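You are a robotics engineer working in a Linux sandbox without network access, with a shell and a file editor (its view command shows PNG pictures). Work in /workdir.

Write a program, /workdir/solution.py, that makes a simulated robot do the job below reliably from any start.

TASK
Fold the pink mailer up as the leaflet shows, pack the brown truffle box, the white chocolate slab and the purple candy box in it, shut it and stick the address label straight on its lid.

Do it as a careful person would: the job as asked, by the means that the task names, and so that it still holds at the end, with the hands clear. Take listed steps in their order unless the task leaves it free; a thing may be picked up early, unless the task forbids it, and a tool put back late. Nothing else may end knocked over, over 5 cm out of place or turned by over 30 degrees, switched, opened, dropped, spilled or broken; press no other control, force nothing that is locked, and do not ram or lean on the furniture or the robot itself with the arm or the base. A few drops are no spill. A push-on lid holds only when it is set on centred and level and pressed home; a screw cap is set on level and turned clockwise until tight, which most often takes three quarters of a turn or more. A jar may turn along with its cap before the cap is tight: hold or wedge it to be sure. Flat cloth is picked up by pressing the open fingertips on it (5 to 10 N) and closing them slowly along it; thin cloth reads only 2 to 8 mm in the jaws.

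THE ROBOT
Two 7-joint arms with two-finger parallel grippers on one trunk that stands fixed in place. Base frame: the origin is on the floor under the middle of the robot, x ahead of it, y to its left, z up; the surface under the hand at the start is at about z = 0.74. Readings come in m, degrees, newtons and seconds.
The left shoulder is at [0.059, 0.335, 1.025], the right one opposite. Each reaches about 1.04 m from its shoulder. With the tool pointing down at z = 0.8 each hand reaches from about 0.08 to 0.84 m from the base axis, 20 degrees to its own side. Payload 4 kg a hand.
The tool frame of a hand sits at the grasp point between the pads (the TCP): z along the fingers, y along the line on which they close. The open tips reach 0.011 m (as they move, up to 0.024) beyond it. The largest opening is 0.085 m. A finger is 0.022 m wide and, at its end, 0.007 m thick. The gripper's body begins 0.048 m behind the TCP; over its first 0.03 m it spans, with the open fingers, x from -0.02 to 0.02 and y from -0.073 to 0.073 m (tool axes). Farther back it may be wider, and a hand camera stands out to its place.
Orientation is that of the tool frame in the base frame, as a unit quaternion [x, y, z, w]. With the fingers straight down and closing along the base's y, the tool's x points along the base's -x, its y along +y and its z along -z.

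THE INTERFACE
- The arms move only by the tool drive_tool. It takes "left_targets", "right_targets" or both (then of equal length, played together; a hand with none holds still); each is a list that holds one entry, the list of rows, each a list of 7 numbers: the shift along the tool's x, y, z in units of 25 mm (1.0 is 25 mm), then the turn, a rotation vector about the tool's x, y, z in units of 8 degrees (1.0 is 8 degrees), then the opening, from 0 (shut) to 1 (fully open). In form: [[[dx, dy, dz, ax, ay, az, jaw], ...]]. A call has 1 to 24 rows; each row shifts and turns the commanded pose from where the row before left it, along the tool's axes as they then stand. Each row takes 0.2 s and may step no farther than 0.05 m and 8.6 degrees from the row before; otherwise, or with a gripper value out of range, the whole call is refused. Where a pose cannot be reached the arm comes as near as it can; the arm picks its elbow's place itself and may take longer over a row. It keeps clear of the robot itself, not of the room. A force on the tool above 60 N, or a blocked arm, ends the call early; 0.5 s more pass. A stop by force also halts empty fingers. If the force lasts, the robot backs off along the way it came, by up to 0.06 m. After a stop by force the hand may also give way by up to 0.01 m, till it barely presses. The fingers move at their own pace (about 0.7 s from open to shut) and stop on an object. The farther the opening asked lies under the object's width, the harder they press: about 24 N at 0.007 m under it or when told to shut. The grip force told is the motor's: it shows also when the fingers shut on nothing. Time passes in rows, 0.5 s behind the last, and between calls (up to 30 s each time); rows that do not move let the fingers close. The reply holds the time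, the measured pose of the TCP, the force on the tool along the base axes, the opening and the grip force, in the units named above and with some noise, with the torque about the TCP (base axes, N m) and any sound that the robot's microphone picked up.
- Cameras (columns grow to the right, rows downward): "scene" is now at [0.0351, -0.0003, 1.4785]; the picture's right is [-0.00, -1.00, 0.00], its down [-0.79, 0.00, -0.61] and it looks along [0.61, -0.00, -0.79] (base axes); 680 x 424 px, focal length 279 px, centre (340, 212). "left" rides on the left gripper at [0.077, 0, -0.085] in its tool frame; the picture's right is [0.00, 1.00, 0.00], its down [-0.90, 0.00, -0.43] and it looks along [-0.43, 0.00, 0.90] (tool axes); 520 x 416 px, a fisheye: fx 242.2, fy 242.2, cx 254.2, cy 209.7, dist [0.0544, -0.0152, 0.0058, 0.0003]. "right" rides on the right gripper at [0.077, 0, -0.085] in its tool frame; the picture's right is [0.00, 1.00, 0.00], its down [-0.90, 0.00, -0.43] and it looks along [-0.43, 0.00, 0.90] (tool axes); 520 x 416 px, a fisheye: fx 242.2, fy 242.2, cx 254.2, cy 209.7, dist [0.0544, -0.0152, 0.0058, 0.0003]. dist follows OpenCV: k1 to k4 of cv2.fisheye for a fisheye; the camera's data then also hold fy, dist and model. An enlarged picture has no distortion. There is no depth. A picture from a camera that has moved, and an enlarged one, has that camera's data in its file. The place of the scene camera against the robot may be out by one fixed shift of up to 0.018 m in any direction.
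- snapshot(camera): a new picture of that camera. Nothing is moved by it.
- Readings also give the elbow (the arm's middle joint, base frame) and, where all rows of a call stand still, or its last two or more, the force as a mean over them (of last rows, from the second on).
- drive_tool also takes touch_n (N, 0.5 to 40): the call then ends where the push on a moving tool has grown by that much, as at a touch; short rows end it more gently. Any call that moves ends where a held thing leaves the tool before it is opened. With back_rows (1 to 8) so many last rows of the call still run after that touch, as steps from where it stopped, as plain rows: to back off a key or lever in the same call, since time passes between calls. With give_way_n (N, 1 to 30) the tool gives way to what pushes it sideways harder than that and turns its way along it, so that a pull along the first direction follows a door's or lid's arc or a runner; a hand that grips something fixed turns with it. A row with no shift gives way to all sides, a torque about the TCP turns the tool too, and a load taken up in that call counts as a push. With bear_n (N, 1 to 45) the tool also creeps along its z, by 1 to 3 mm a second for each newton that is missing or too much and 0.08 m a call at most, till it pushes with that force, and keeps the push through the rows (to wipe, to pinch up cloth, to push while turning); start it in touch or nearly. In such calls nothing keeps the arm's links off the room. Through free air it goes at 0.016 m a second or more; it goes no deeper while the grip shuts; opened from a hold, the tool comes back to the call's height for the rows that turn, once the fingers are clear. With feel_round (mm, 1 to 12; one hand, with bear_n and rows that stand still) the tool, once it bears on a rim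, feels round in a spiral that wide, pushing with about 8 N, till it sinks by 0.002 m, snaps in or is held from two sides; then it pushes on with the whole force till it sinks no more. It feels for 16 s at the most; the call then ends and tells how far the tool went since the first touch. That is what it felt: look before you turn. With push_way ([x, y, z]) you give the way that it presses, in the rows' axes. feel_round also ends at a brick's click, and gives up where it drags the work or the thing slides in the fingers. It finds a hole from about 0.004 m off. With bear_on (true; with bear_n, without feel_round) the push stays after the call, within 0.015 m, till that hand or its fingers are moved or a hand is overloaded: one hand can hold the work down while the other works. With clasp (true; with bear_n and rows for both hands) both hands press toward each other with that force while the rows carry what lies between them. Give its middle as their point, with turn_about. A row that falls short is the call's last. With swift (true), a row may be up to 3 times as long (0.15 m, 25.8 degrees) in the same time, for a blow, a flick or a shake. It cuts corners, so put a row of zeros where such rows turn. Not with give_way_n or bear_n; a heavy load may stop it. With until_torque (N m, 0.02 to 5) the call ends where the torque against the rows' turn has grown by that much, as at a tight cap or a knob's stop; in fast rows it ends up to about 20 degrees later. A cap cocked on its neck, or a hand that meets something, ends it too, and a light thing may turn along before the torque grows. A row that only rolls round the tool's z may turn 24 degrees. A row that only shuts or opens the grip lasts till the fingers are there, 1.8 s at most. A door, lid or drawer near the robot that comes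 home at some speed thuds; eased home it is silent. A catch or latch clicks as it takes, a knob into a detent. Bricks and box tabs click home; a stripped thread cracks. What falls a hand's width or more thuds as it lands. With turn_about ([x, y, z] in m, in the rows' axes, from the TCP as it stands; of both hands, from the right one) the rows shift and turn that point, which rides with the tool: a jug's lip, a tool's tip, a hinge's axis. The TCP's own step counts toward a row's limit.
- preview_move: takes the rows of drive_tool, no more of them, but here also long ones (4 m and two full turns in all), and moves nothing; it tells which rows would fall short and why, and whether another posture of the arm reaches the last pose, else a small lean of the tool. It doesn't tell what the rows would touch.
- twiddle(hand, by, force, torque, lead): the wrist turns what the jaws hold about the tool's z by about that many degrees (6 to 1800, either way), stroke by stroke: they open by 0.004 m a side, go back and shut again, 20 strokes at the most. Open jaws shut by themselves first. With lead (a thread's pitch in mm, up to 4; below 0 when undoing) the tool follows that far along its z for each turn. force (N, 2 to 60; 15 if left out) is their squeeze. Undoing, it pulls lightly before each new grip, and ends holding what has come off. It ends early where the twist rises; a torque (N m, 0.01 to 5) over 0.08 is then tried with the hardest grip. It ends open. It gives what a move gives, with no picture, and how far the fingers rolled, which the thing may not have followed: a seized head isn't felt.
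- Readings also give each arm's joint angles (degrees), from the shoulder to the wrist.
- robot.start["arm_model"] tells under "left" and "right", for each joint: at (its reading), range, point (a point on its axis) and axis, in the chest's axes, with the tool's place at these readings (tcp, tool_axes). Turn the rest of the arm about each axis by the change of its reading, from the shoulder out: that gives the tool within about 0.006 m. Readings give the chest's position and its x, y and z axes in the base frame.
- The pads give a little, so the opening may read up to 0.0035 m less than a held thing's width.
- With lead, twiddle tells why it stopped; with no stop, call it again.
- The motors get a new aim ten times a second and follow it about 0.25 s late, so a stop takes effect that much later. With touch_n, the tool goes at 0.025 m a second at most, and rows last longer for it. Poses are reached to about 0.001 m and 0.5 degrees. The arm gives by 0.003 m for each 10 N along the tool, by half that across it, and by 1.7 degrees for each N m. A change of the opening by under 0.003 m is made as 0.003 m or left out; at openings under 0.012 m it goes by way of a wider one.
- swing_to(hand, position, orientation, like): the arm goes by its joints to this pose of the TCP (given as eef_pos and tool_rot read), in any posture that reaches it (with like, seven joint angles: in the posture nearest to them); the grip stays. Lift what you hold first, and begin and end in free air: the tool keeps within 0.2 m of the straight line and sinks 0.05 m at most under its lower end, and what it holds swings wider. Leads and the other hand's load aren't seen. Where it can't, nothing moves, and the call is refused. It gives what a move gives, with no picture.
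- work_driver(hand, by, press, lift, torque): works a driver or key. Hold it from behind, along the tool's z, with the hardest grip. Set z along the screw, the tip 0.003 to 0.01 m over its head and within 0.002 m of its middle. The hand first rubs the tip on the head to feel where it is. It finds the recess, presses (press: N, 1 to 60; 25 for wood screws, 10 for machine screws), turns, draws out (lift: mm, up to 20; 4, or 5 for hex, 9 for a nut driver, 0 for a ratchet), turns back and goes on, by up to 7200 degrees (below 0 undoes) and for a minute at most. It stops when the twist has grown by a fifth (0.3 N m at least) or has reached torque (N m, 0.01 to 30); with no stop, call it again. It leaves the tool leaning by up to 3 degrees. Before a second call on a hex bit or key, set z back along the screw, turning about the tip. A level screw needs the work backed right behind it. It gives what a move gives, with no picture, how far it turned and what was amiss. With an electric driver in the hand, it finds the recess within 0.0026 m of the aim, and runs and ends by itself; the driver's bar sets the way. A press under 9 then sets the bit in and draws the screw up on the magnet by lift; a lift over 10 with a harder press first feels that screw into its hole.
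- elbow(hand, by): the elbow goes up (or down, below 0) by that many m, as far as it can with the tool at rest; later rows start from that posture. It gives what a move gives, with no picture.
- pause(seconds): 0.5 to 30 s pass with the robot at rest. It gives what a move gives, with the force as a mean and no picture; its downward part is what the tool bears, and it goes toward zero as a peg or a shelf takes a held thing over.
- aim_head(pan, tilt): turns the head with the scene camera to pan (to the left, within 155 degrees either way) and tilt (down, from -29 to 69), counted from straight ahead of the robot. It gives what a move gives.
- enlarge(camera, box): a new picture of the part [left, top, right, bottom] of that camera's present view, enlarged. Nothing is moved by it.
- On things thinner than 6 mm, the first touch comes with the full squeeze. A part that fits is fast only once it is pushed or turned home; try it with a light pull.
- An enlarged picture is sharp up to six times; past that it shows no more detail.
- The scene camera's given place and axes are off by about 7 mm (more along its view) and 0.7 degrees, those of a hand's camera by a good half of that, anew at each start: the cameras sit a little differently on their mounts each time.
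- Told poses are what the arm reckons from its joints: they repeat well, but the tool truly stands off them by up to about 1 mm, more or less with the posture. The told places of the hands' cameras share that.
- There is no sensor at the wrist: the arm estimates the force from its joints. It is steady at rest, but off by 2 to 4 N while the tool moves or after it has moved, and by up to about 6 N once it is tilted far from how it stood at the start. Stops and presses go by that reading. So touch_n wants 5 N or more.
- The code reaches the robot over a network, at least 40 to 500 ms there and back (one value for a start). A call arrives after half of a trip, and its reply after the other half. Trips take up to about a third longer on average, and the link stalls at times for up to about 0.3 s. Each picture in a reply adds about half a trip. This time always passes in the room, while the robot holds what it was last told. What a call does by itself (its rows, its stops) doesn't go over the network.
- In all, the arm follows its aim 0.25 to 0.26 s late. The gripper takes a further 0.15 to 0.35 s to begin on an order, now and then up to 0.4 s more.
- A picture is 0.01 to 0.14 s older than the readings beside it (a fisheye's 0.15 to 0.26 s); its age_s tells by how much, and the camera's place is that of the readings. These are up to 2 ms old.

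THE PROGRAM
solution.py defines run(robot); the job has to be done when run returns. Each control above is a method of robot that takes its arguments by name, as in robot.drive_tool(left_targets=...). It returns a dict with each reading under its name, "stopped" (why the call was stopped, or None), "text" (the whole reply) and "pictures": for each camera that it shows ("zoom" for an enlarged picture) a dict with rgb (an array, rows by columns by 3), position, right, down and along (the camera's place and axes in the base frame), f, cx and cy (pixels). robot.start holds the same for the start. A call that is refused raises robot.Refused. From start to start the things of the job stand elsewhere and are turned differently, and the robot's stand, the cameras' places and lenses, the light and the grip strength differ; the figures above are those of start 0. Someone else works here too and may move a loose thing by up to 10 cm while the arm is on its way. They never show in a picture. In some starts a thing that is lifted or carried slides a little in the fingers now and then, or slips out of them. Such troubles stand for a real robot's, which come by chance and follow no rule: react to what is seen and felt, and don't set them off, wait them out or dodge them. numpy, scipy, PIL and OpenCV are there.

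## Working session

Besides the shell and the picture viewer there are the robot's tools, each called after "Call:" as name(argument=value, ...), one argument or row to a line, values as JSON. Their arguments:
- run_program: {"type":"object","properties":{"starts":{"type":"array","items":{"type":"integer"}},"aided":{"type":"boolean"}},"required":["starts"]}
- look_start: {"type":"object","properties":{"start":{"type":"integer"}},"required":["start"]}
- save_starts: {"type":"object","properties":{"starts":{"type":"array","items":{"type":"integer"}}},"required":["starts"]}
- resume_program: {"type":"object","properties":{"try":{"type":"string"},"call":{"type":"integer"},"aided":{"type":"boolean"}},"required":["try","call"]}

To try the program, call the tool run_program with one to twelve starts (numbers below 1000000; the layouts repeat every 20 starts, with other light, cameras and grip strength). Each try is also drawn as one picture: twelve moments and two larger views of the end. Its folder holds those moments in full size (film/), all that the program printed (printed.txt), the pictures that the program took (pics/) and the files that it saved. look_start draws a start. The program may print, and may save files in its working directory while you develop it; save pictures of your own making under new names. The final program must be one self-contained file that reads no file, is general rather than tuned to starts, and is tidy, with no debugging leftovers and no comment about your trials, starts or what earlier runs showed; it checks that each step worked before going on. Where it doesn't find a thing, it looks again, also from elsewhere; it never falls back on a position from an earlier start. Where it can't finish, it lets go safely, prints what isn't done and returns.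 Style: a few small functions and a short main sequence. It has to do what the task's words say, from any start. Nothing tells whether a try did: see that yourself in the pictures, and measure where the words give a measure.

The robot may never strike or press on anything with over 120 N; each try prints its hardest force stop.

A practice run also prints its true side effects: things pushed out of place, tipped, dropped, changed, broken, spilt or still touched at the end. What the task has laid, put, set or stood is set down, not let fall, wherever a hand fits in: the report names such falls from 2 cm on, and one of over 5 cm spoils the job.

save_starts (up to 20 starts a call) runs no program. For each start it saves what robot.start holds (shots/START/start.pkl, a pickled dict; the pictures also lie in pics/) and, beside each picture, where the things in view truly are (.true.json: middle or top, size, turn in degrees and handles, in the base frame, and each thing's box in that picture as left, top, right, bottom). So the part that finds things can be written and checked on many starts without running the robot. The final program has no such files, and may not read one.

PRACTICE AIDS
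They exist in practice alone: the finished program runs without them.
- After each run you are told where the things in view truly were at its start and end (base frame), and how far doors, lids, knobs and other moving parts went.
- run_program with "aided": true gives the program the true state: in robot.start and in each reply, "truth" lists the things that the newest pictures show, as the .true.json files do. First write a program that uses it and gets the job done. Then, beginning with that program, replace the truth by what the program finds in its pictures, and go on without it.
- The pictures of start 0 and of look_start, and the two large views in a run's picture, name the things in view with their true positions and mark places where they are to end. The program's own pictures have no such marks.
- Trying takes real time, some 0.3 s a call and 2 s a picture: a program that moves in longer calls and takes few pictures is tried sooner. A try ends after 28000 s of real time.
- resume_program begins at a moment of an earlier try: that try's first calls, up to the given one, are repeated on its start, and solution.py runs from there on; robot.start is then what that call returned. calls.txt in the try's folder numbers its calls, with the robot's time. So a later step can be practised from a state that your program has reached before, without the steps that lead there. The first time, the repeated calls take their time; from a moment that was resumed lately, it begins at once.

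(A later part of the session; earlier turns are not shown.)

Call:
run_program(
  starts=[11,7,1,19,4,0],
  aided=true,
)

```text
start 11: the program ran to its end; ended at 150 s after 51 calls; force stops 0; side effects: gift mailer front is still touched; picture: runs/034_start11/film.png
truly, at the start (base frame, m): pink mailer middle [0.426, -0.143, 0.749], turned -50.0 degrees; brown truffle box middle [0.445, 0.264, 0.757], turned 51.0 degrees; pink mailer inside top [0.429, -0.14, 0.751], turned -50.0 degrees; white chocolate slab middle [0.294, 0.257, 0.756], turned -83.0 degrees; purple candy box middle [0.598, 0.162, 0.757], turned 147.0 degrees; address label middle [0.413, -0.44, 0.824], turned -90.0 degrees; pink mailer right outer wall middle [0.506, -0.239, 0.749], turned to 0.0 degrees (shut 90.0, open 0.0); pink mailer right back ear middle [0.566, -0.176, 0.749], turned to 0.0 degrees (shut 90.0, open 0.0); pink mailer right wall top middle [0.528, -0.266, 0.749], turned to -0.0 degrees (shut 90.0, open 0.0); pink mailer right inner wall middle [0.55, -0.292, 0.749], turned to -0.0 degrees (shut 90.0, open 0.0); parcel board middle [0.46, -0.12, 0.744], turned -90.0 degrees; pink mailer back wall middle [0.494, -0.086, 0.749], turned to -0.0 degrees (shut 90.0, open 0.0); pink mailer right front ear middle [0.433, -0.287, 0.749], turned to -0.0 degrees (shut 90.0, open 0.0); pink mailer front wall middle [0.359, -0.199, 0.749], turned to 0.0 degrees (shut 90.0, open 0.0); pink mailer right lid wing middle [0.628, -0.112, 0.749], turned to 0.0 degrees (shut 90.0, open 0.0); pink mailer lid middle [0.56, -0.031, 0.749], turned to 0.0 degrees (shut 90.0, open 0.0)
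truly, at the end (base frame, m): pink mailer middle [0.503, -0.145, 0.756], turned -88.0 degrees; brown truffle box middle [0.445, 0.264, 0.757], turned 51.0 degrees; pink mailer inside top [0.506, -0.145, 0.758], turned -88.0 degrees; white chocolate slab middle [0.294, 0.257, 0.756], turned -83.0 degrees; purple candy box middle [0.598, 0.162, 0.757], turned 147.0 degrees; address label middle [0.413, -0.44, 0.824], turned -90.0 degrees; pink mailer left front ear middle [0.429, -0.057, 0.786], turned to 87.4 degrees (shut 90.0, open 0.0); pink mailer front wall middle [0.419, -0.149, 0.765], turned to 36.8 degrees (shut 90.0, open 0.0); parcel board middle [0.46, -0.12, 0.744], turned -90.0 degrees; pink mailer left inner wall middle [0.49, -0.026, 0.825], turned to 65.1 degrees (shut 90.0, open 0.0); pink mailer left outer wall middle [0.496, -0.029, 0.777], turned to 41.9 degrees (shut 90.0, open 0.0); pink mailer left wall top middle [0.492, -0.004, 0.801], turned to 30.8 degrees (shut 90.0, open 0.0); pink mailer left back ear middle [0.532, -0.052, 0.795], turned to 85.8 degrees (shut 90.0, open 0.0); pink mailer right lid wing middle [0.568, -0.248, 0.882], turned to 0.0 degrees (shut 90.0, open 0.0); label feeder middle [0.471, -0.44, 0.785], turned -90.0 degrees; pink mailer right inner wall middle [0.51, -0.339, 0.757], turned to 0.0 degrees (shut 90.0, open 0.0)
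truly, parts that move: pink mailer right outer wall turns from 90 (shut) to 0 (open) degrees: 0 at the start, 0 to 0.2 on the way, 0.1 at the end; pink mailer right back ear turns from 90 (shut) to 0 (open) degrees: 0 at the start, -26.4 to 0 on the way, -26.3 at the end; pink mailer right wall top turns from 90 (shut) to 0 (open) degrees: -0 at the start, -0 to -0 on the way, 0 at the end; pink mailer right inner wall turns from 90 (shut) to 0 (open) degrees: -0 at the start, -0 to -0 on the way, 0 at the end; pink mailer back wall turns from 90 (shut) to 0 (open) degrees: -0 at the start, -0 to 156.1 on the way, 77.4 at the end; pink mailer right front ear turns from 90 (shut) to 0 (open) degrees: -0 at the start, -0 to -0 on the way, 0 at the end; pink mailer front wall turns from 90 (shut) to 0 (open) degrees: 0 at the start, 0 to 88.9 on the way, 36.8 at the end; pink mailer right lid wing turns from 90 (shut) to 0 (open) degrees: 0 at the start, 0 to 0 on the way, 0 at the end
variant hold (-0.03, 0.115)
variant peak 168
FAILED no hold on the front wall

start 7: the program ran to its end; ended at 239 s after 72 calls; force stops 0; side effects: gift mailer front is still touched; picture: runs/034_start7/film.png
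truly, at the start (base frame, m): pink mailer middle [0.415, -0.02, 0.749], turned -90.0 degrees; brown truffle box middle [0.345, 0.344, 0.757], turned -25.0 degrees; pink mailer inside top [0.419, -0.02, 0.751], turned -90.0 degrees; white chocolate slab middle [0.477, 0.354, 0.756], turned 89.0 degrees; purple candy box middle [0.488, 0.261, 0.757], turned -34.0 degrees; address label middle [0.463, -0.34, 0.824], turned -90.0 degrees; pink mailer right back ear middle [0.502, -0.135, 0.749], turned to 0.0 degrees (shut 90.0, open 0.0); pink mailer right lid wing middle [0.59, -0.125, 0.749], turned to 0.0 degrees (shut 90.0, open 0.0); pink mailer right outer wall middle [0.415, -0.145, 0.749], turned to 0.0 degrees (shut 90.0, open 0.0); pink mailer right wall top middle [0.415, -0.18, 0.749], turned to -0.0 degrees (shut 90.0, open 0.0); pink mailer back wall middle [0.503, -0.02, 0.749], turned to -0.0 degrees (shut 90.0, open 0.0); parcel board middle [0.51, -0.02, 0.744], turned -90.0 degrees; pink mailer right inner wall middle [0.415, -0.214, 0.749], turned to -0.0 degrees (shut 90.0, open 0.0); pink mailer lid middle [0.589, -0.02, 0.749], turned to 0.0 degrees (shut 90.0, open 0.0); label feeder middle [0.521, -0.34, 0.785], turned -90.0 degrees; pink mailer left inner wall middle [0.415, 0.174, 0.749], turned to -0.0 degrees (shut 90.0, open 0.0)
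truly, at the end (base frame, m): pink mailer middle [0.512, 0.074, 0.75], turned -85.0 degrees; brown truffle box middle [0.346, 0.344, 0.757], turned -25.0 degrees; pink mailer inside top [0.516, 0.074, 0.752], turned -85.0 degrees; white chocolate slab middle [0.478, 0.354, 0.756], turned 89.0 degrees; purple candy box middle [0.489, 0.261, 0.757], turned -34.0 degrees; address label middle [0.464, -0.34, 0.823], turned -90.0 degrees; pink mailer left front ear middle [0.435, 0.158, 0.787], turned to 88.3 degrees (shut 90.0, open 0.0); pink mailer right inner wall middle [0.52, -0.032, 0.825], turned to 63.7 degrees (shut 90.0, open 0.0); pink mailer front wall middle [0.429, 0.066, 0.766], turned to 33.6 degrees (shut 90.0, open 0.0); pink mailer right wall top middle [0.523, -0.057, 0.804], turned to 27.7 degrees (shut 90.0, open 0.0); pink mailer right front ear middle [0.452, -0.021, 0.787], turned to 92.3 degrees (shut 90.0, open 0.0); pink mailer right outer wall middle [0.522, -0.038, 0.776], turned to 53.1 degrees (shut 90.0, open 0.0); pink mailer right back ear middle [0.561, -0.015, 0.787], turned to 83.1 degrees (shut 90.0, open 0.0); pink mailer right lid wing middle [0.61, -0.022, 0.865], turned to 0.3 degrees (shut 90.0, open 0.0); pink mailer left inner wall middle [0.5, 0.186, 0.821], turned to 61.6 degrees (shut 90.0, open 0.0); pink mailer left outer wall middle [0.5, 0.189, 0.773], turned to 46.3 degrees (shut 90.0, open 0.0)
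truly, parts that move: pink mailer right back ear turns from 90 (shut) to 0 (open) degrees: 0 at the start, -30.7 to 155 on the way, 83.1 at the end; pink mailer right lid wing turns from 90 (shut) to 0 (open) degrees: 0 at the start, 0 to 0.3 on the way, 0.3 at the end; pink mailer right outer wall turns from 90 (shut) to 0 (open) degrees: 0 at the start, 0 to 96.7 on the way, 53.1 at the end; pink mailer right wall top turns from 90 (shut) to 0 (open) degrees: -0 at the start, -0 to 57.1 on the way, 27.7 at the end; pink mailer back wall turns from 90 (shut) to 0 (open) degrees: -0 at the start, -0.1 to 158.8 on the way, 79.5 at the end; pink mailer right inner wall turns from 90 (shut) to 0 (open) degrees: -0 at the start, -0 to 112 on the way, 63.7 at the end; pink mailer lid turns from 90 (shut) to 0 (open) degrees: 0 at the start, 0 to 6 on the way, 0.2 at the end; pink mailer left inner wall turns from 90 (shut) to 0 (open) degrees: -0 at the start, -0 to 112.5 on the way, 61.6 at the end
variant hold (-0.015, 0.15)
variant peak 168
FAILED a side wall did not lock

start 1: the program ran to its end; ended at 178 s after 61 calls; force stops 0; side effects: gift mailer left inner is still touched; picture: runs/034_start1/film.png
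truly, at the start (base frame, m): pink mailer middle [0.512, -0.006, 0.749], turned 139.0 degrees; brown truffle box middle [0.329, 0.265, 0.757], turned -128.0 degrees; pink mailer inside top [0.509, -0.009, 0.751], turned 139.0 degrees; white chocolate slab middle [0.459, 0.252, 0.756], turned -139.0 degrees; purple candy box middle [0.589, 0.342, 0.757], turned 131.0 degrees; address label middle [0.463, -0.34, 0.824], turned -90.0 degrees; pink mailer back wall middle [0.454, -0.072, 0.749], turned to -0.0 degrees (shut 90.0, open 0.0); pink mailer lid middle [0.397, -0.137, 0.749], turned to 0.0 degrees (shut 90.0, open 0.0); pink mailer left lid wing middle [0.476, -0.207, 0.749], turned to 0.0 degrees (shut 90.0, open 0.0); pink mailer left back ear middle [0.542, -0.147, 0.749], turned to 0.0 degrees (shut 90.0, open 0.0); parcel board middle [0.51, -0.02, 0.744], turned -90.0 degrees; pink mailer right lid wing middle [0.318, -0.068, 0.749], turned to 0.0 degrees (shut 90.0, open 0.0); pink mailer tuck flap middle [0.343, -0.2, 0.749], turned to 0.0 degrees (shut 90.0, open 0.0); pink mailer right back ear middle [0.368, 0.004, 0.749], turned to 0.0 degrees (shut 90.0, open 0.0); pink mailer left outer wall middle [0.606, -0.088, 0.749], turned to 0.0 degrees (shut 90.0, open 0.0); pink mailer right front ear middle [0.482, 0.135, 0.749], turned to -0.0 degrees (shut 90.0, open 0.0)
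truly, at the end (base frame, m): pink mailer middle [0.344, -0.014, 0.75], turned -130.0 degrees; brown truffle box middle [0.329, 0.265, 0.757], turned -128.0 degrees; pink mailer inside top [0.347, -0.016, 0.751], turned -130.0 degrees; white chocolate slab middle [0.459, 0.252, 0.756], turned -139.0 degrees; purple candy box middle [0.589, 0.342, 0.757], turned 131.0 degrees; address label middle [0.463, -0.339, 0.823], turned -90.0 degrees; pink mailer left front ear middle [0.365, 0.093, 0.788], turned to 76.0 degrees (shut 90.0, open 0.0); pink mailer left inner wall middle [0.45, 0.115, 0.78], turned to 83.0 degrees (shut 90.0, open 0.0); pink mailer right back ear middle [0.318, -0.141, 0.779], turned to -5.2 degrees (shut 90.0, open 0.0); pink mailer left wall top middle [0.446, 0.109, 0.749], turned to 0.5 degrees (shut 90.0, open 0.0); pink mailer left outer wall middle [0.423, 0.083, 0.749], turned to -0.1 degrees (shut 90.0, open 0.0); pink mailer right lid wing middle [0.329, -0.138, 0.867], turned to 0.0 degrees (shut 90.0, open 0.0); pink mailer left back ear middle [0.43, 0.036, 0.782], turned to 81.1 degrees (shut 90.0, open 0.0); pink mailer right wall top middle [0.242, -0.137, 0.749], turned to 0.1 degrees (shut 90.0, open 0.0); pink mailer right inner wall middle [0.22, -0.163, 0.75], turned to 0.1 degrees (shut 90.0, open 0.0); pink mailer right outer wall middle [0.264, -0.11, 0.75], turned to -0.1 degrees (shut 90.0, open 0.0)
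truly, parts that move: pink mailer back wall turns from 90 (shut) to 0 (open) degrees: -0 at the start, -0 to 157.6 on the way, 92.4 at the end; pink mailer lid turns from 90 (shut) to 0 (open) degrees: 0 at the start, 0 to 4.7 on the way, 0.3 at the end; pink mailer left lid wing turns from 90 (shut) to 0 (open) degrees: 0 at the start, 0 to 0.4 on the way, 0.4 at the end; pink mailer left back ear turns from 90 (shut) to 0 (open) degrees: 0 at the start, -60 to 154.2 on the way, 81.1 at the end; pink mailer right lid wing turns from 90 (shut) to 0 (open) degrees: 0 at the start, 0 to 0.8 on the way, 0 at the end; pink mailer tuck flap turns from 90 (shut) to 0 (open) degrees: 0 at the start, 0 to 48.8 on the way, 13.5 at the end; pink mailer right back ear turns from 90 (shut) to 0 (open) degrees: 0 at the start, -28.4 to 5.2 on the way, -5.2 at the end; pink mailer left outer wall turns from 90 (shut) to 0 (open) degrees: 0 at the start, -0.3 to 90.4 on the way, -0.1 at the end
variant hold (-0.03, 0.115)
variant peak 168
FAILED no hold on the side wall

start 19: the program ran to its end; ended at 77 s after 28 calls; force stops 0; side effects: gift mailer left front ear is still touched; picture: runs/034_start19/film.png
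truly, at the start (base frame, m): pink mailer middle [0.589, -0.028, 0.749], turned -150.0 degrees; brown truffle box middle [0.62, 0.182, 0.757], turned -171.0 degrees; pink mailer inside top [0.591, -0.031, 0.751], turned -150.0 degrees; white chocolate slab middle [0.416, 0.208, 0.756], turned 63.0 degrees; purple candy box middle [0.716, 0.26, 0.757], turned 149.0 degrees; address label middle [0.563, -0.44, 0.824], turned -90.0 degrees; pink mailer right inner wall middle [0.42, -0.123, 0.749], turned to -0.0 degrees (shut 90.0, open 0.0); pink mailer right wall top middle [0.45, -0.107, 0.749], turned to -0.0 degrees (shut 90.0, open 0.0); pink mailer right outer wall middle [0.48, -0.089, 0.749], turned to 0.0 degrees (shut 90.0, open 0.0); pink mailer right back ear middle [0.532, -0.16, 0.749], turned to 0.0 degrees (shut 90.0, open 0.0); pink mailer front wall middle [0.546, 0.049, 0.749], turned to 0.0 degrees (shut 90.0, open 0.0); pink mailer left front ear middle [0.646, 0.104, 0.749], turned to -0.0 degrees (shut 90.0, open 0.0); pink mailer right front ear middle [0.446, -0.009, 0.749], turned to -0.0 degrees (shut 90.0, open 0.0); pink mailer right lid wing middle [0.584, -0.232, 0.749], turned to 0.0 degrees (shut 90.0, open 0.0); parcel board middle [0.61, -0.12, 0.744], turned -90.0 degrees; pink mailer back wall middle [0.632, -0.104, 0.749], turned to -0.0 degrees (shut 90.0, open 0.0)
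truly, at the end (base frame, m): pink mailer middle [0.649, -0.291, 0.775], turned 3.0 degrees; brown truffle box middle [0.62, 0.182, 0.757], turned -171.0 degrees; pink mailer inside top [0.649, -0.287, 0.775], turned 3.0 degrees; white chocolate slab middle [0.416, 0.208, 0.756], turned 63.0 degrees; purple candy box middle [0.716, 0.26, 0.757], turned 149.0 degrees; address label middle [0.564, -0.44, 0.824], turned -90.0 degrees; pink mailer left wall top middle [0.489, -0.301, 0.774], turned to 0.5 degrees (shut 90.0, open 0.0); pink mailer left outer wall middle [0.524, -0.298, 0.775], turned to -3.8 degrees (shut 90.0, open 0.0); pink mailer left inner wall middle [0.455, -0.303, 0.773], turned to 0.7 degrees (shut 90.0, open 0.0); pink mailer left front ear middle [0.537, -0.347, 0.831], turned to 0.4 degrees (shut 90.0, open 0.0); pink mailer left back ear middle [0.53, -0.216, 0.76], turned to 0.4 degrees (shut 90.0, open 0.0); pink mailer front wall middle [0.652, -0.341, 0.83], turned to 66.4 degrees (shut 90.0, open 0.0); pink mailer left lid wing middle [0.535, -0.13, 0.78], turned to 0.7 degrees (shut 90.0, open 0.0); pink mailer back wall middle [0.644, -0.209, 0.759], turned to 38.4 degrees (shut 90.0, open 0.0); label feeder middle [0.622, -0.44, 0.785], turned -90.0 degrees; parcel board middle [0.611, -0.12, 0.744], turned -90.0 degrees
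truly, parts that move: pink mailer right inner wall turns from 90 (shut) to 0 (open) degrees: -0 at the start, -0 to -0 on the way, -0 at the end; pink mailer right wall top turns from 90 (shut) to 0 (open) degrees: -0 at the start, -0 to -0 on the way, -0 at the end; pink mailer right outer wall turns from 90 (shut) to 0 (open) degrees: 0 at the start, 0 to 0.1 on the way, 0 at the end; pink mailer right back ear turns from 90 (shut) to 0 (open) degrees: 0 at the start, 0 to 0 on the way, 0 at the end; pink mailer front wall turns from 90 (shut) to 0 (open) degrees: 0 at the start, 0 to 102.8 on the way, 66.4 at the end; pink mailer left front ear turns from 90 (shut) to 0 (open) degrees: -0 at the start, -0 to 1.3 on the way, 0.4 at the end; pink mailer right front ear turns from 90 (shut) to 0 (open) degrees: -0 at the start, -0 to -0 on the way, -0 at the end; pink mailer right lid wing turns from 90 (shut) to 0 (open) degrees: 0 at the start, 0 to 0 on the way, 0 at the end
variant hold (-0.03, 0.115)
variant peak 156
FAILED no hold on the front wall

start 4: the program ran to its end; ended at 229 s after 73 calls; force stops 0; side effects: none; picture: runs/034_start4/film.png
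truly, at the start (base frame, m): pink mailer middle [0.465, -0.02, 0.749], turned -90.0 degrees; brown truffle box middle [0.53, 0.318, 0.757], turned -133.0 degrees; pink mailer inside top [0.469, -0.02, 0.751], turned -90.0 degrees; white chocolate slab middle [0.688, 0.226, 0.756], turned 98.0 degrees; purple candy box middle [0.64, 0.358, 0.757], turned 137.0 degrees; address label middle [0.513, -0.34, 0.824], turned -90.0 degrees; pink mailer right back ear middle [0.552, -0.135, 0.749], turned to 0.0 degrees (shut 90.0, open 0.0); pink mailer right outer wall middle [0.465, -0.145, 0.749], turned to 0.0 degrees (shut 90.0, open 0.0); pink mailer right wall top middle [0.465, -0.18, 0.749], turned to -0.0 degrees (shut 90.0, open 0.0); pink mailer right inner wall middle [0.465, -0.214, 0.749], turned to -0.0 degrees (shut 90.0, open 0.0); pink mailer right lid wing middle [0.64, -0.125, 0.749], turned to 0.0 degrees (shut 90.0, open 0.0); pink mailer back wall middle [0.553, -0.02, 0.749], turned to -0.0 degrees (shut 90.0, open 0.0); label feeder middle [0.571, -0.34, 0.785], turned -90.0 degrees; pink mailer right front ear middle [0.378, -0.135, 0.749], turned to -0.0 degrees (shut 90.0, open 0.0); parcel board middle [0.56, -0.02, 0.744], turned -90.0 degrees; pink mailer lid middle [0.639, -0.02, 0.749], turned to 0.0 degrees (shut 90.0, open 0.0)
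truly, at the end (base frame, m): pink mailer middle [0.457, 0.057, 0.749], turned -105.0 degrees; brown truffle box middle [0.53, 0.318, 0.757], turned -133.0 degrees; pink mailer inside top [0.461, 0.056, 0.751], turned -105.0 degrees; white chocolate slab middle [0.688, 0.226, 0.756], turned 98.0 degrees; purple candy box middle [0.64, 0.358, 0.757], turned 137.0 degrees; address label middle [0.514, -0.34, 0.823], turned -90.0 degrees; label feeder middle [0.572, -0.34, 0.785], turned -90.0 degrees; pink mailer left wall top middle [0.493, 0.19, 0.799], turned to 32.9 degrees (shut 90.0, open 0.0); pink mailer left inner wall middle [0.487, 0.166, 0.82], turned to 64.9 degrees (shut 90.0, open 0.0); pink mailer left lid wing middle [0.561, 0.138, 0.866], turned to 0.1 degrees (shut 90.0, open 0.0); pink mailer left outer wall middle [0.487, 0.168, 0.773], turned to 46.6 degrees (shut 90.0, open 0.0); pink mailer left front ear middle [0.43, 0.157, 0.788], turned to 90.4 degrees (shut 90.0, open 0.0); pink mailer left back ear middle [0.518, 0.137, 0.784], turned to 83.6 degrees (shut 90.0, open 0.0); red checked napkin middle [0.743, 0.513, 0.76], its own corners [[0.638, 0.537, 0.741], [0.693, 0.462, 0.741], [0.704, 0.434, 0.741], [0.854, 0.583, 0.741]], 26% lying open; pink t-shirt middle [0.716, -0.579, 0.772], its own corners (two of the hem, then the upper outer ends) [[0.721, -0.658, 0.741], [0.712, -0.586, 0.741], [0.814, -0.529, 0.741], [0.639, -0.633, 0.741]], the middle of its top edge [0.738, -0.495, 0.745], 20% lying open; pink mailer right lid wing middle [0.505, -0.065, 0.866], turned to 0.2 degrees (shut 90.0, open 0.0)
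truly, parts that move: pink mailer right back ear turns from 90 (shut) to 0 (open) degrees: 0 at the start, -28.3 to 157.3 on the way, 83.9 at the end; pink mailer right outer wall turns from 90 (shut) to 0 (open) degrees: 0 at the start, -0.1 to 91.7 on the way, 50.3 at the end; pink mailer right wall top turns from 90 (shut) to 0 (open) degrees: -0 at the start, -0 to 62.4 on the way, 30.9 at the end; pink mailer right inner wall turns from 90 (shut) to 0 (open) degrees: -0 at the start, -0 to 123.4 on the way, 67.2 at the end; pink mailer right lid wing turns from 90 (shut) to 0 (open) degrees: 0 at the start, 0 to 0.2 on the way, 0.2 at the end; pink mailer back wall turns from 90 (shut) to 0 (open) degrees: -0 at the start, -0.1 to 157.2 on the way, 76.2 at the end; pink mailer right front ear turns from 90 (shut) to 0 (open) degrees: -0 at the start, -0 to 153 on the way, 86.6 at the end; pink mailer lid turns from 90 (shut) to 0 (open) degrees: 0 at the start, -0.3 to 5.7 on the way, -0.2 at the end
variant hold (-0.015, 0.15)
variant peak 168

start 0: the program ran to its end; ended at 139 s after 48 calls; force stops 0; side effects: gift mailer front is still touched; picture: runs/034_start0/film.png
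truly, at the start (base frame, m): pink mailer middle [0.515, -0.07, 0.749], turned -90.0 degrees; brown truffle box middle [0.516, 0.278, 0.757], turned -104.0 degrees; pink mailer inside top [0.519, -0.07, 0.751], turned -90.0 degrees; white chocolate slab middle [0.74, 0.191, 0.756], turned -23.0 degrees; purple candy box middle [0.744, 0.277, 0.757], turned 39.0 degrees; address label middle [0.563, -0.39, 0.824], turned -90.0 degrees; pink mailer front wall middle [0.427, -0.07, 0.749], turned to 0.0 degrees (shut 90.0, open 0.0); pink mailer left inner wall middle [0.515, 0.124, 0.749], turned to -0.0 degrees (shut 90.0, open 0.0); pink mailer right front ear middle [0.428, -0.185, 0.749], turned to -0.0 degrees (shut 90.0, open 0.0); pink mailer right outer wall middle [0.515, -0.195, 0.749], turned to 0.0 degrees (shut 90.0, open 0.0); pink mailer left wall top middle [0.515, 0.09, 0.749], turned to -0.0 degrees (shut 90.0, open 0.0); pink mailer right wall top middle [0.515, -0.23, 0.749], turned to -0.0 degrees (shut 90.0, open 0.0); pink mailer left outer wall middle [0.515, 0.055, 0.749], turned to 0.0 degrees (shut 90.0, open 0.0); pink mailer right inner wall middle [0.515, -0.264, 0.749], turned to -0.0 degrees (shut 90.0, open 0.0); pink mailer left front ear middle [0.428, 0.045, 0.749], turned to -0.0 degrees (shut 90.0, open 0.0); pink mailer back wall middle [0.603, -0.07, 0.749], turned to -0.0 degrees (shut 90.0, open 0.0)
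truly, at the end (base frame, m): pink mailer middle [0.503, -0.093, 0.749], turned -84.0 degrees; brown truffle box middle [0.516, 0.278, 0.757], turned -104.0 degrees; pink mailer inside top [0.507, -0.092, 0.751], turned -84.0 degrees; white chocolate slab middle [0.74, 0.191, 0.756], turned -23.0 degrees; purple candy box middle [0.744, 0.277, 0.757], turned 39.0 degrees; address label middle [0.563, -0.39, 0.823], turned -90.0 degrees; pink mailer left inner wall middle [0.491, 0.019, 0.826], turned to 59.3 degrees (shut 90.0, open 0.0); pink mailer front wall middle [0.446, -0.099, 0.781], turned to 88.8 degrees (shut 90.0, open 0.0); pink mailer right front ear middle [0.459, -0.213, 0.78], turned to 0.0 degrees (shut 90.0, open 0.0); pink mailer left wall top middle [0.489, 0.041, 0.802], turned to 26.7 degrees (shut 90.0, open 0.0); pink mailer left front ear middle [0.462, -0.005, 0.78], turned to 87.1 degrees (shut 90.0, open 0.0); pink mailer left outer wall middle [0.491, 0.02, 0.774], turned to 50.5 degrees (shut 90.0, open 0.0); pink mailer right outer wall middle [0.516, -0.217, 0.75], turned to 0.5 degrees (shut 90.0, open 0.0); pink mailer left back ear middle [0.538, 0.006, 0.787], turned to 80.6 degrees (shut 90.0, open 0.0); pink mailer left lid wing middle [0.592, 0.023, 0.859], turned to 0.3 degrees (shut 90.0, open 0.0); pink mailer right wall top middle [0.52, -0.252, 0.75], turned to 0.0 degrees (shut 90.0, open 0.0)
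truly, parts that move: pink mailer front wall turns from 90 (shut) to 0 (open) degrees: 0 at the start, 0 to 89.2 on the way, 88.8 at the end; pink mailer left inner wall turns from 90 (shut) to 0 (open) degrees: -0 at the start, -0 to 108.8 on the way, 59.3 at the end; pink mailer right front ear turns from 90 (shut) to 0 (open) degrees: -0 at the start, -0 to -0 on the way, 0 at the end; pink mailer right outer wall turns from 90 (shut) to 0 (open) degrees: 0 at the start, 0 to 0.5 on the way, 0.5 at the end; pink mailer left wall top turns from 90 (shut) to 0 (open) degrees: -0 at the start, -0.6 to 57 on the way, 26.7 at the end; pink mailer right wall top turns from 90 (shut) to 0 (open) degrees: -0 at the start, -0 to -0 on the way, 0 at the end; pink mailer left outer wall turns from 90 (shut) to 0 (open) degrees: 0 at the start, -0.2 to 90.4 on the way, 50.5 at the end; pink mailer right inner wall turns from 90 (shut) to 0 (open) degrees: -0 at the start, -0 to -0 on the way, -0 at the end
variant hold (-0.03, 0.115)
variant peak 146
FAILED a side wall did not lock
```

```bash
cd /workdir
cut -c1-175 runs/034_start4/log.txt
```

```text
settled  t6 l 35,270,252 F-2,-2,1 w85.3 r 58,-130,248 F0,0,-0 w85.3 | d0,0,1 y0 tilt0 BW=-0
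settled  t11 l 35,270,252 F-1,-2,0 w85.3 r 35,-230,252 F-1,0,-0 w85.3 | d0,0,1 y0 tilt0
lift     t21 l 11,-20,10 F-9,3,36 w0.0 r -73,-30,44 F-13,-1,6 w52.8 | d0,0,1 y0 tilt0 BW=0 FW=45
pinch    t26 l 11,-20,10 F-8,3,37 w0.0 r -66,-30,36 F-1,0,4 w2.9 | d0,0,1 y0 tilt0 BW=0 FW=75
way [(0.476, -0.028, 11), (0.55, -0.08, 90)]
turned   t37 r 115,-118,97 F-1,-0,-2 w29.9 | d85,-47,1 y91 tilt0 BW=-0 FW=56
lift     t46 l 239,42,41 F9,-2,4 w51.9 r -15,150,7 F-2,3,38 w0.0 | d-2,0,2 y0 tilt0 BW=-0 FW=56 TF=46
pinch    t50 l 243,46,24 F-7,2,3 w2.9 r -15,149,7 F-2,2,38 w0.0 | d-1,-1,2 y0 tilt0 FW=56 L=3 TF=43
swing    t55 l 27,45,199 F-1,0,-1 w2.9 r -15,149,6 F-1,1,37 w0.0 | d-0,-1,7 y0 tilt0 BW=95 FW=56 LOW=-5 LWT=5 L=6
rest1    t61 l 227,44,97 F-3,4,4 w0.0 r -15,150,20 F2,0,-2 w0.0 | d-0,-2,2 y0 tilt0 FW=56 TF=11
peak     t67 l 16,42,32 F17,10,32 w0.0 r -14,149,7 F-2,5,37 w0.0 | d-1,-2,1 y-1 tilt0 BW=143 FW=56 LBE=-9
held     t73 l 9,42,22 F3,3,11 w0.0 r -15,149,7 F-2,5,38 w0.0 | d-2,-3,1 y-1 tilt0 BW=157 FW=56 LBE=-59
rest     t76 l 136,43,82 F-4,3,4 w0.0 r -15,149,7 F-2,4,38 w0.0 | d-2,-3,2 y-1 tilt0 BW=90 LBE=-28 TF=12
pinch    t88 r -69,-48,38 F1,0,1 w2.9 | d0,-4,2 y0 tilt0 BW=87 FW=69 RBE=-28
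way [(0.538, -0.065, 78), (0.45, -0.04, 6)]
carried  t92 r -25,152,39 F-2,-1,18 w3.2 | d25,100,1 y-83 tilt0 BW=80 FW=89 RBE=-28
ear      t100 l 33,55,19 F-1,0,2 w0.0 | d0,0,1 y-1 tilt0 BW=79 FW=89 LBE=155
eared    t107 l -102,170,35 F-2,-4,1 w0.0 | d0,0,1 y-1 tilt0 BW=78 FW=89 RBE=-28
ear      t111 l -32,59,19 F1,-3,1 w0.0 | d0,0,1 y-1 tilt0 BW=78 FW=89 LBE=84 LFE=159
eared    t116 l -2,170,40 F-3,-2,3 w0.0 | d0,0,1 y-1 tilt0 BW=78 FW=89 LBE=84 LFE=90
lift     t123 l -22,179,46 F-1,11,11 w53.1 r -58,-45,39 F-1,-3,16 w3.2 | d-1,-1,2 y0 tilt0 BW=78 FW=89 LBE=84 LFE=90 LIW=39 LWT=7
pinch    t126 l -22,181,27 F-2,-7,1 w3.2 r -58,-45,38 F-0,-1,15 w3.2 | d-1,-1,2 y0 tilt0 BW=78 FW=89 LBE=84 LFE=90 LIW=34 LOW=4 LWT=9
up       t134 l -22,128,92 F-1,-2,1 w29.9 | d-1,-1,1 y0 tilt0 BW=78 FW=89 LBE=84 LFE=90 LIW=19 LOW=57
outer    t143 l -22,122,67 F-1,-2,2 w49.9 | d-0,-1,1 y0 tilt0 BW=78 FW=89 LBE=89 LFE=90 LIW=19 LOW=87 LWT=3
over     t146 l -23,73,52 F-1,-1,3 w50.5 | d-0,-1,1 y0 tilt0 BW=78 FW=89 LBE=94 LFE=90 LIW=37 LOW=90 LWT=59
down     t148 l -21,84,28 F-0,-3,5 w22.0 | d-0,-1,1 y0 tilt0 BW=79 FW=89 LBE=90 LFE=90 LIW=100 LOW=89 LWT=61
squeeze  t150 l -22,89,24 F1,-2,6 w9.3 | d-1,-1,1 y0 tilt0 BW=80 FW=89 LBE=90 LFE=90 LIW=120 LOW=90 LWT=59
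locked   t153 l -22,90,102 F1,-2,0 w29.9 | d-1,-1,1 y0 tilt0 FW=89 LBE=84 LFE=90 LIW=65 LOW=51 LWT=33
pinch    t161 l -58,47,45 F1,-3,10 w3.5 r -31,-200,140 F0,1,0 w0.0 | d5,-3,2 y0 tilt0 BW=81 FW=82 LBE=83 LFE=90 LIW=70 LOW=52 LWT=35
way [(0.451, 0.012, 0), (0.45, 0.07, -6)]
carried  t163 l -36,167,43 F-7,-10,29 w6.4 r -31,-200,140 F-0,0,0 w0.0 | d7,99,1 y-19 tilt0 BW=80 FW=82 LBE=83 LFE=90 LIW=72 LOW=49 LWT=36
ear      t170 r 35,-55,20 F-1,-1,1 w0.0 | d-0,1,1 y0 tilt0 BW=78 FW=82 LFE=90 LIW=72 LOW=48 LWT=36 RBE=157
eared    t177 r -101,-171,35 F-1,0,-1 w0.0 | d-0,1,1 y0 tilt0 FW=82 LBE=84 LFE=90 LIW=73 LOW=48 LWT=36
ear      t181 r -30,-59,19 F-0,-1,-1 w0.0 | d-0,1,1 y0 tilt0 FW=82 LBE=84 LFE=90 LIW=73 LOW=48 LWT=37 RBE=84 RFE=153
eared    t186 r -1,-170,41 F-1,2,-0 w0.0 | d-0,1,1 y0 tilt0 FW=82 LFE=90 LIW=73 LOW=48 LWT=37 RBE=84 RFE=87
lift     t192 l -62,55,41 F-2,1,26 w6.4 r -21,-178,45 F-1,-11,10 w52.5 | d0,4,1 y0 tilt0 FW=82 LBE=84 LFE=90 LIW=74 LOW=48 LWT=37 RFE=87 RIW=33 RWT=10
pinch    t196 l -62,55,41 F-1,-0,24 w6.4 r -21,-179,28 F-0,10,1 w3.2 | d0,4,1 y0 tilt0 FW=82 LBE=84 LFE=90 LIW=74 LOW=48 LWT=37 RFE=87 RIW=33 RWT=11
up       t204 r -21,-128,92 F-1,-0,-1 w29.9 | d0,3,1 y0 tilt0 FW=82 LFE=90 LIW=74 LOW=48 LWT=37 RBE=84 RFE=87 RIW=18 ROW=55
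outer    t212 r -20,-121,67 F-1,1,-1 w49.9 | d0,3,1 y0 tilt0 FW=82 LFE=90 LIW=74 LOW=47 LWT=37 RBE=88 RFE=89 RIW=16 ROW=86
over     t215 r -21,-71,53 F-0,0,1 w48.1 | d0,3,1 y0 tilt0 FW=82 LFE=90 LIW=74 LOW=47 LWT=37 RBE=100 RFE=102 RIW=33 ROW=92 RWT=62
down     t217 r -20,-79,35 F-2,2,18 w24.4 | d0,3,1 y0 tilt0 FW=82 LFE=90 LIW=74 LOW=47 LWT=37 RBE=90 RFE=89 RIW=102 ROW=90 RWT=52
squeeze  t220 r -20,-86,28 F-1,0,10 w9.6 | d0,3,1 y0 tilt0 FW=82 LFE=90 LIW=74 LOW=47 LWT=37 RBE=90 RFE=90 RIW=123 ROW=90 RWT=55
locked   t223 r -21,-90,101 F-1,0,-1 w30.4 | d0,3,1 y0 tilt0 FW=82 LFE=90 LIW=74 LOW=47 LWT=37 RFE=87 RIW=67 ROW=51 RWT=31
end      t228 | d7,1,1 y-2 tilt0 LBE=84 LFE=90 LIW=65 LOW=47 LWT=33
```

```bash
cd /workdir && ls && ls runs | tail -20
```

```text
dev
mk.sh
pics
runs
shots
solution.py
src
start0
023_start49
023_start9
024_start9
025_start9
026_start9
027_start9
028_start9
029_start9
030_start49
030_start9
031_start9
032_start9
033_start49
033_start9
034_start0
034_start1
034_start11
034_start19
034_start4
034_start7
```

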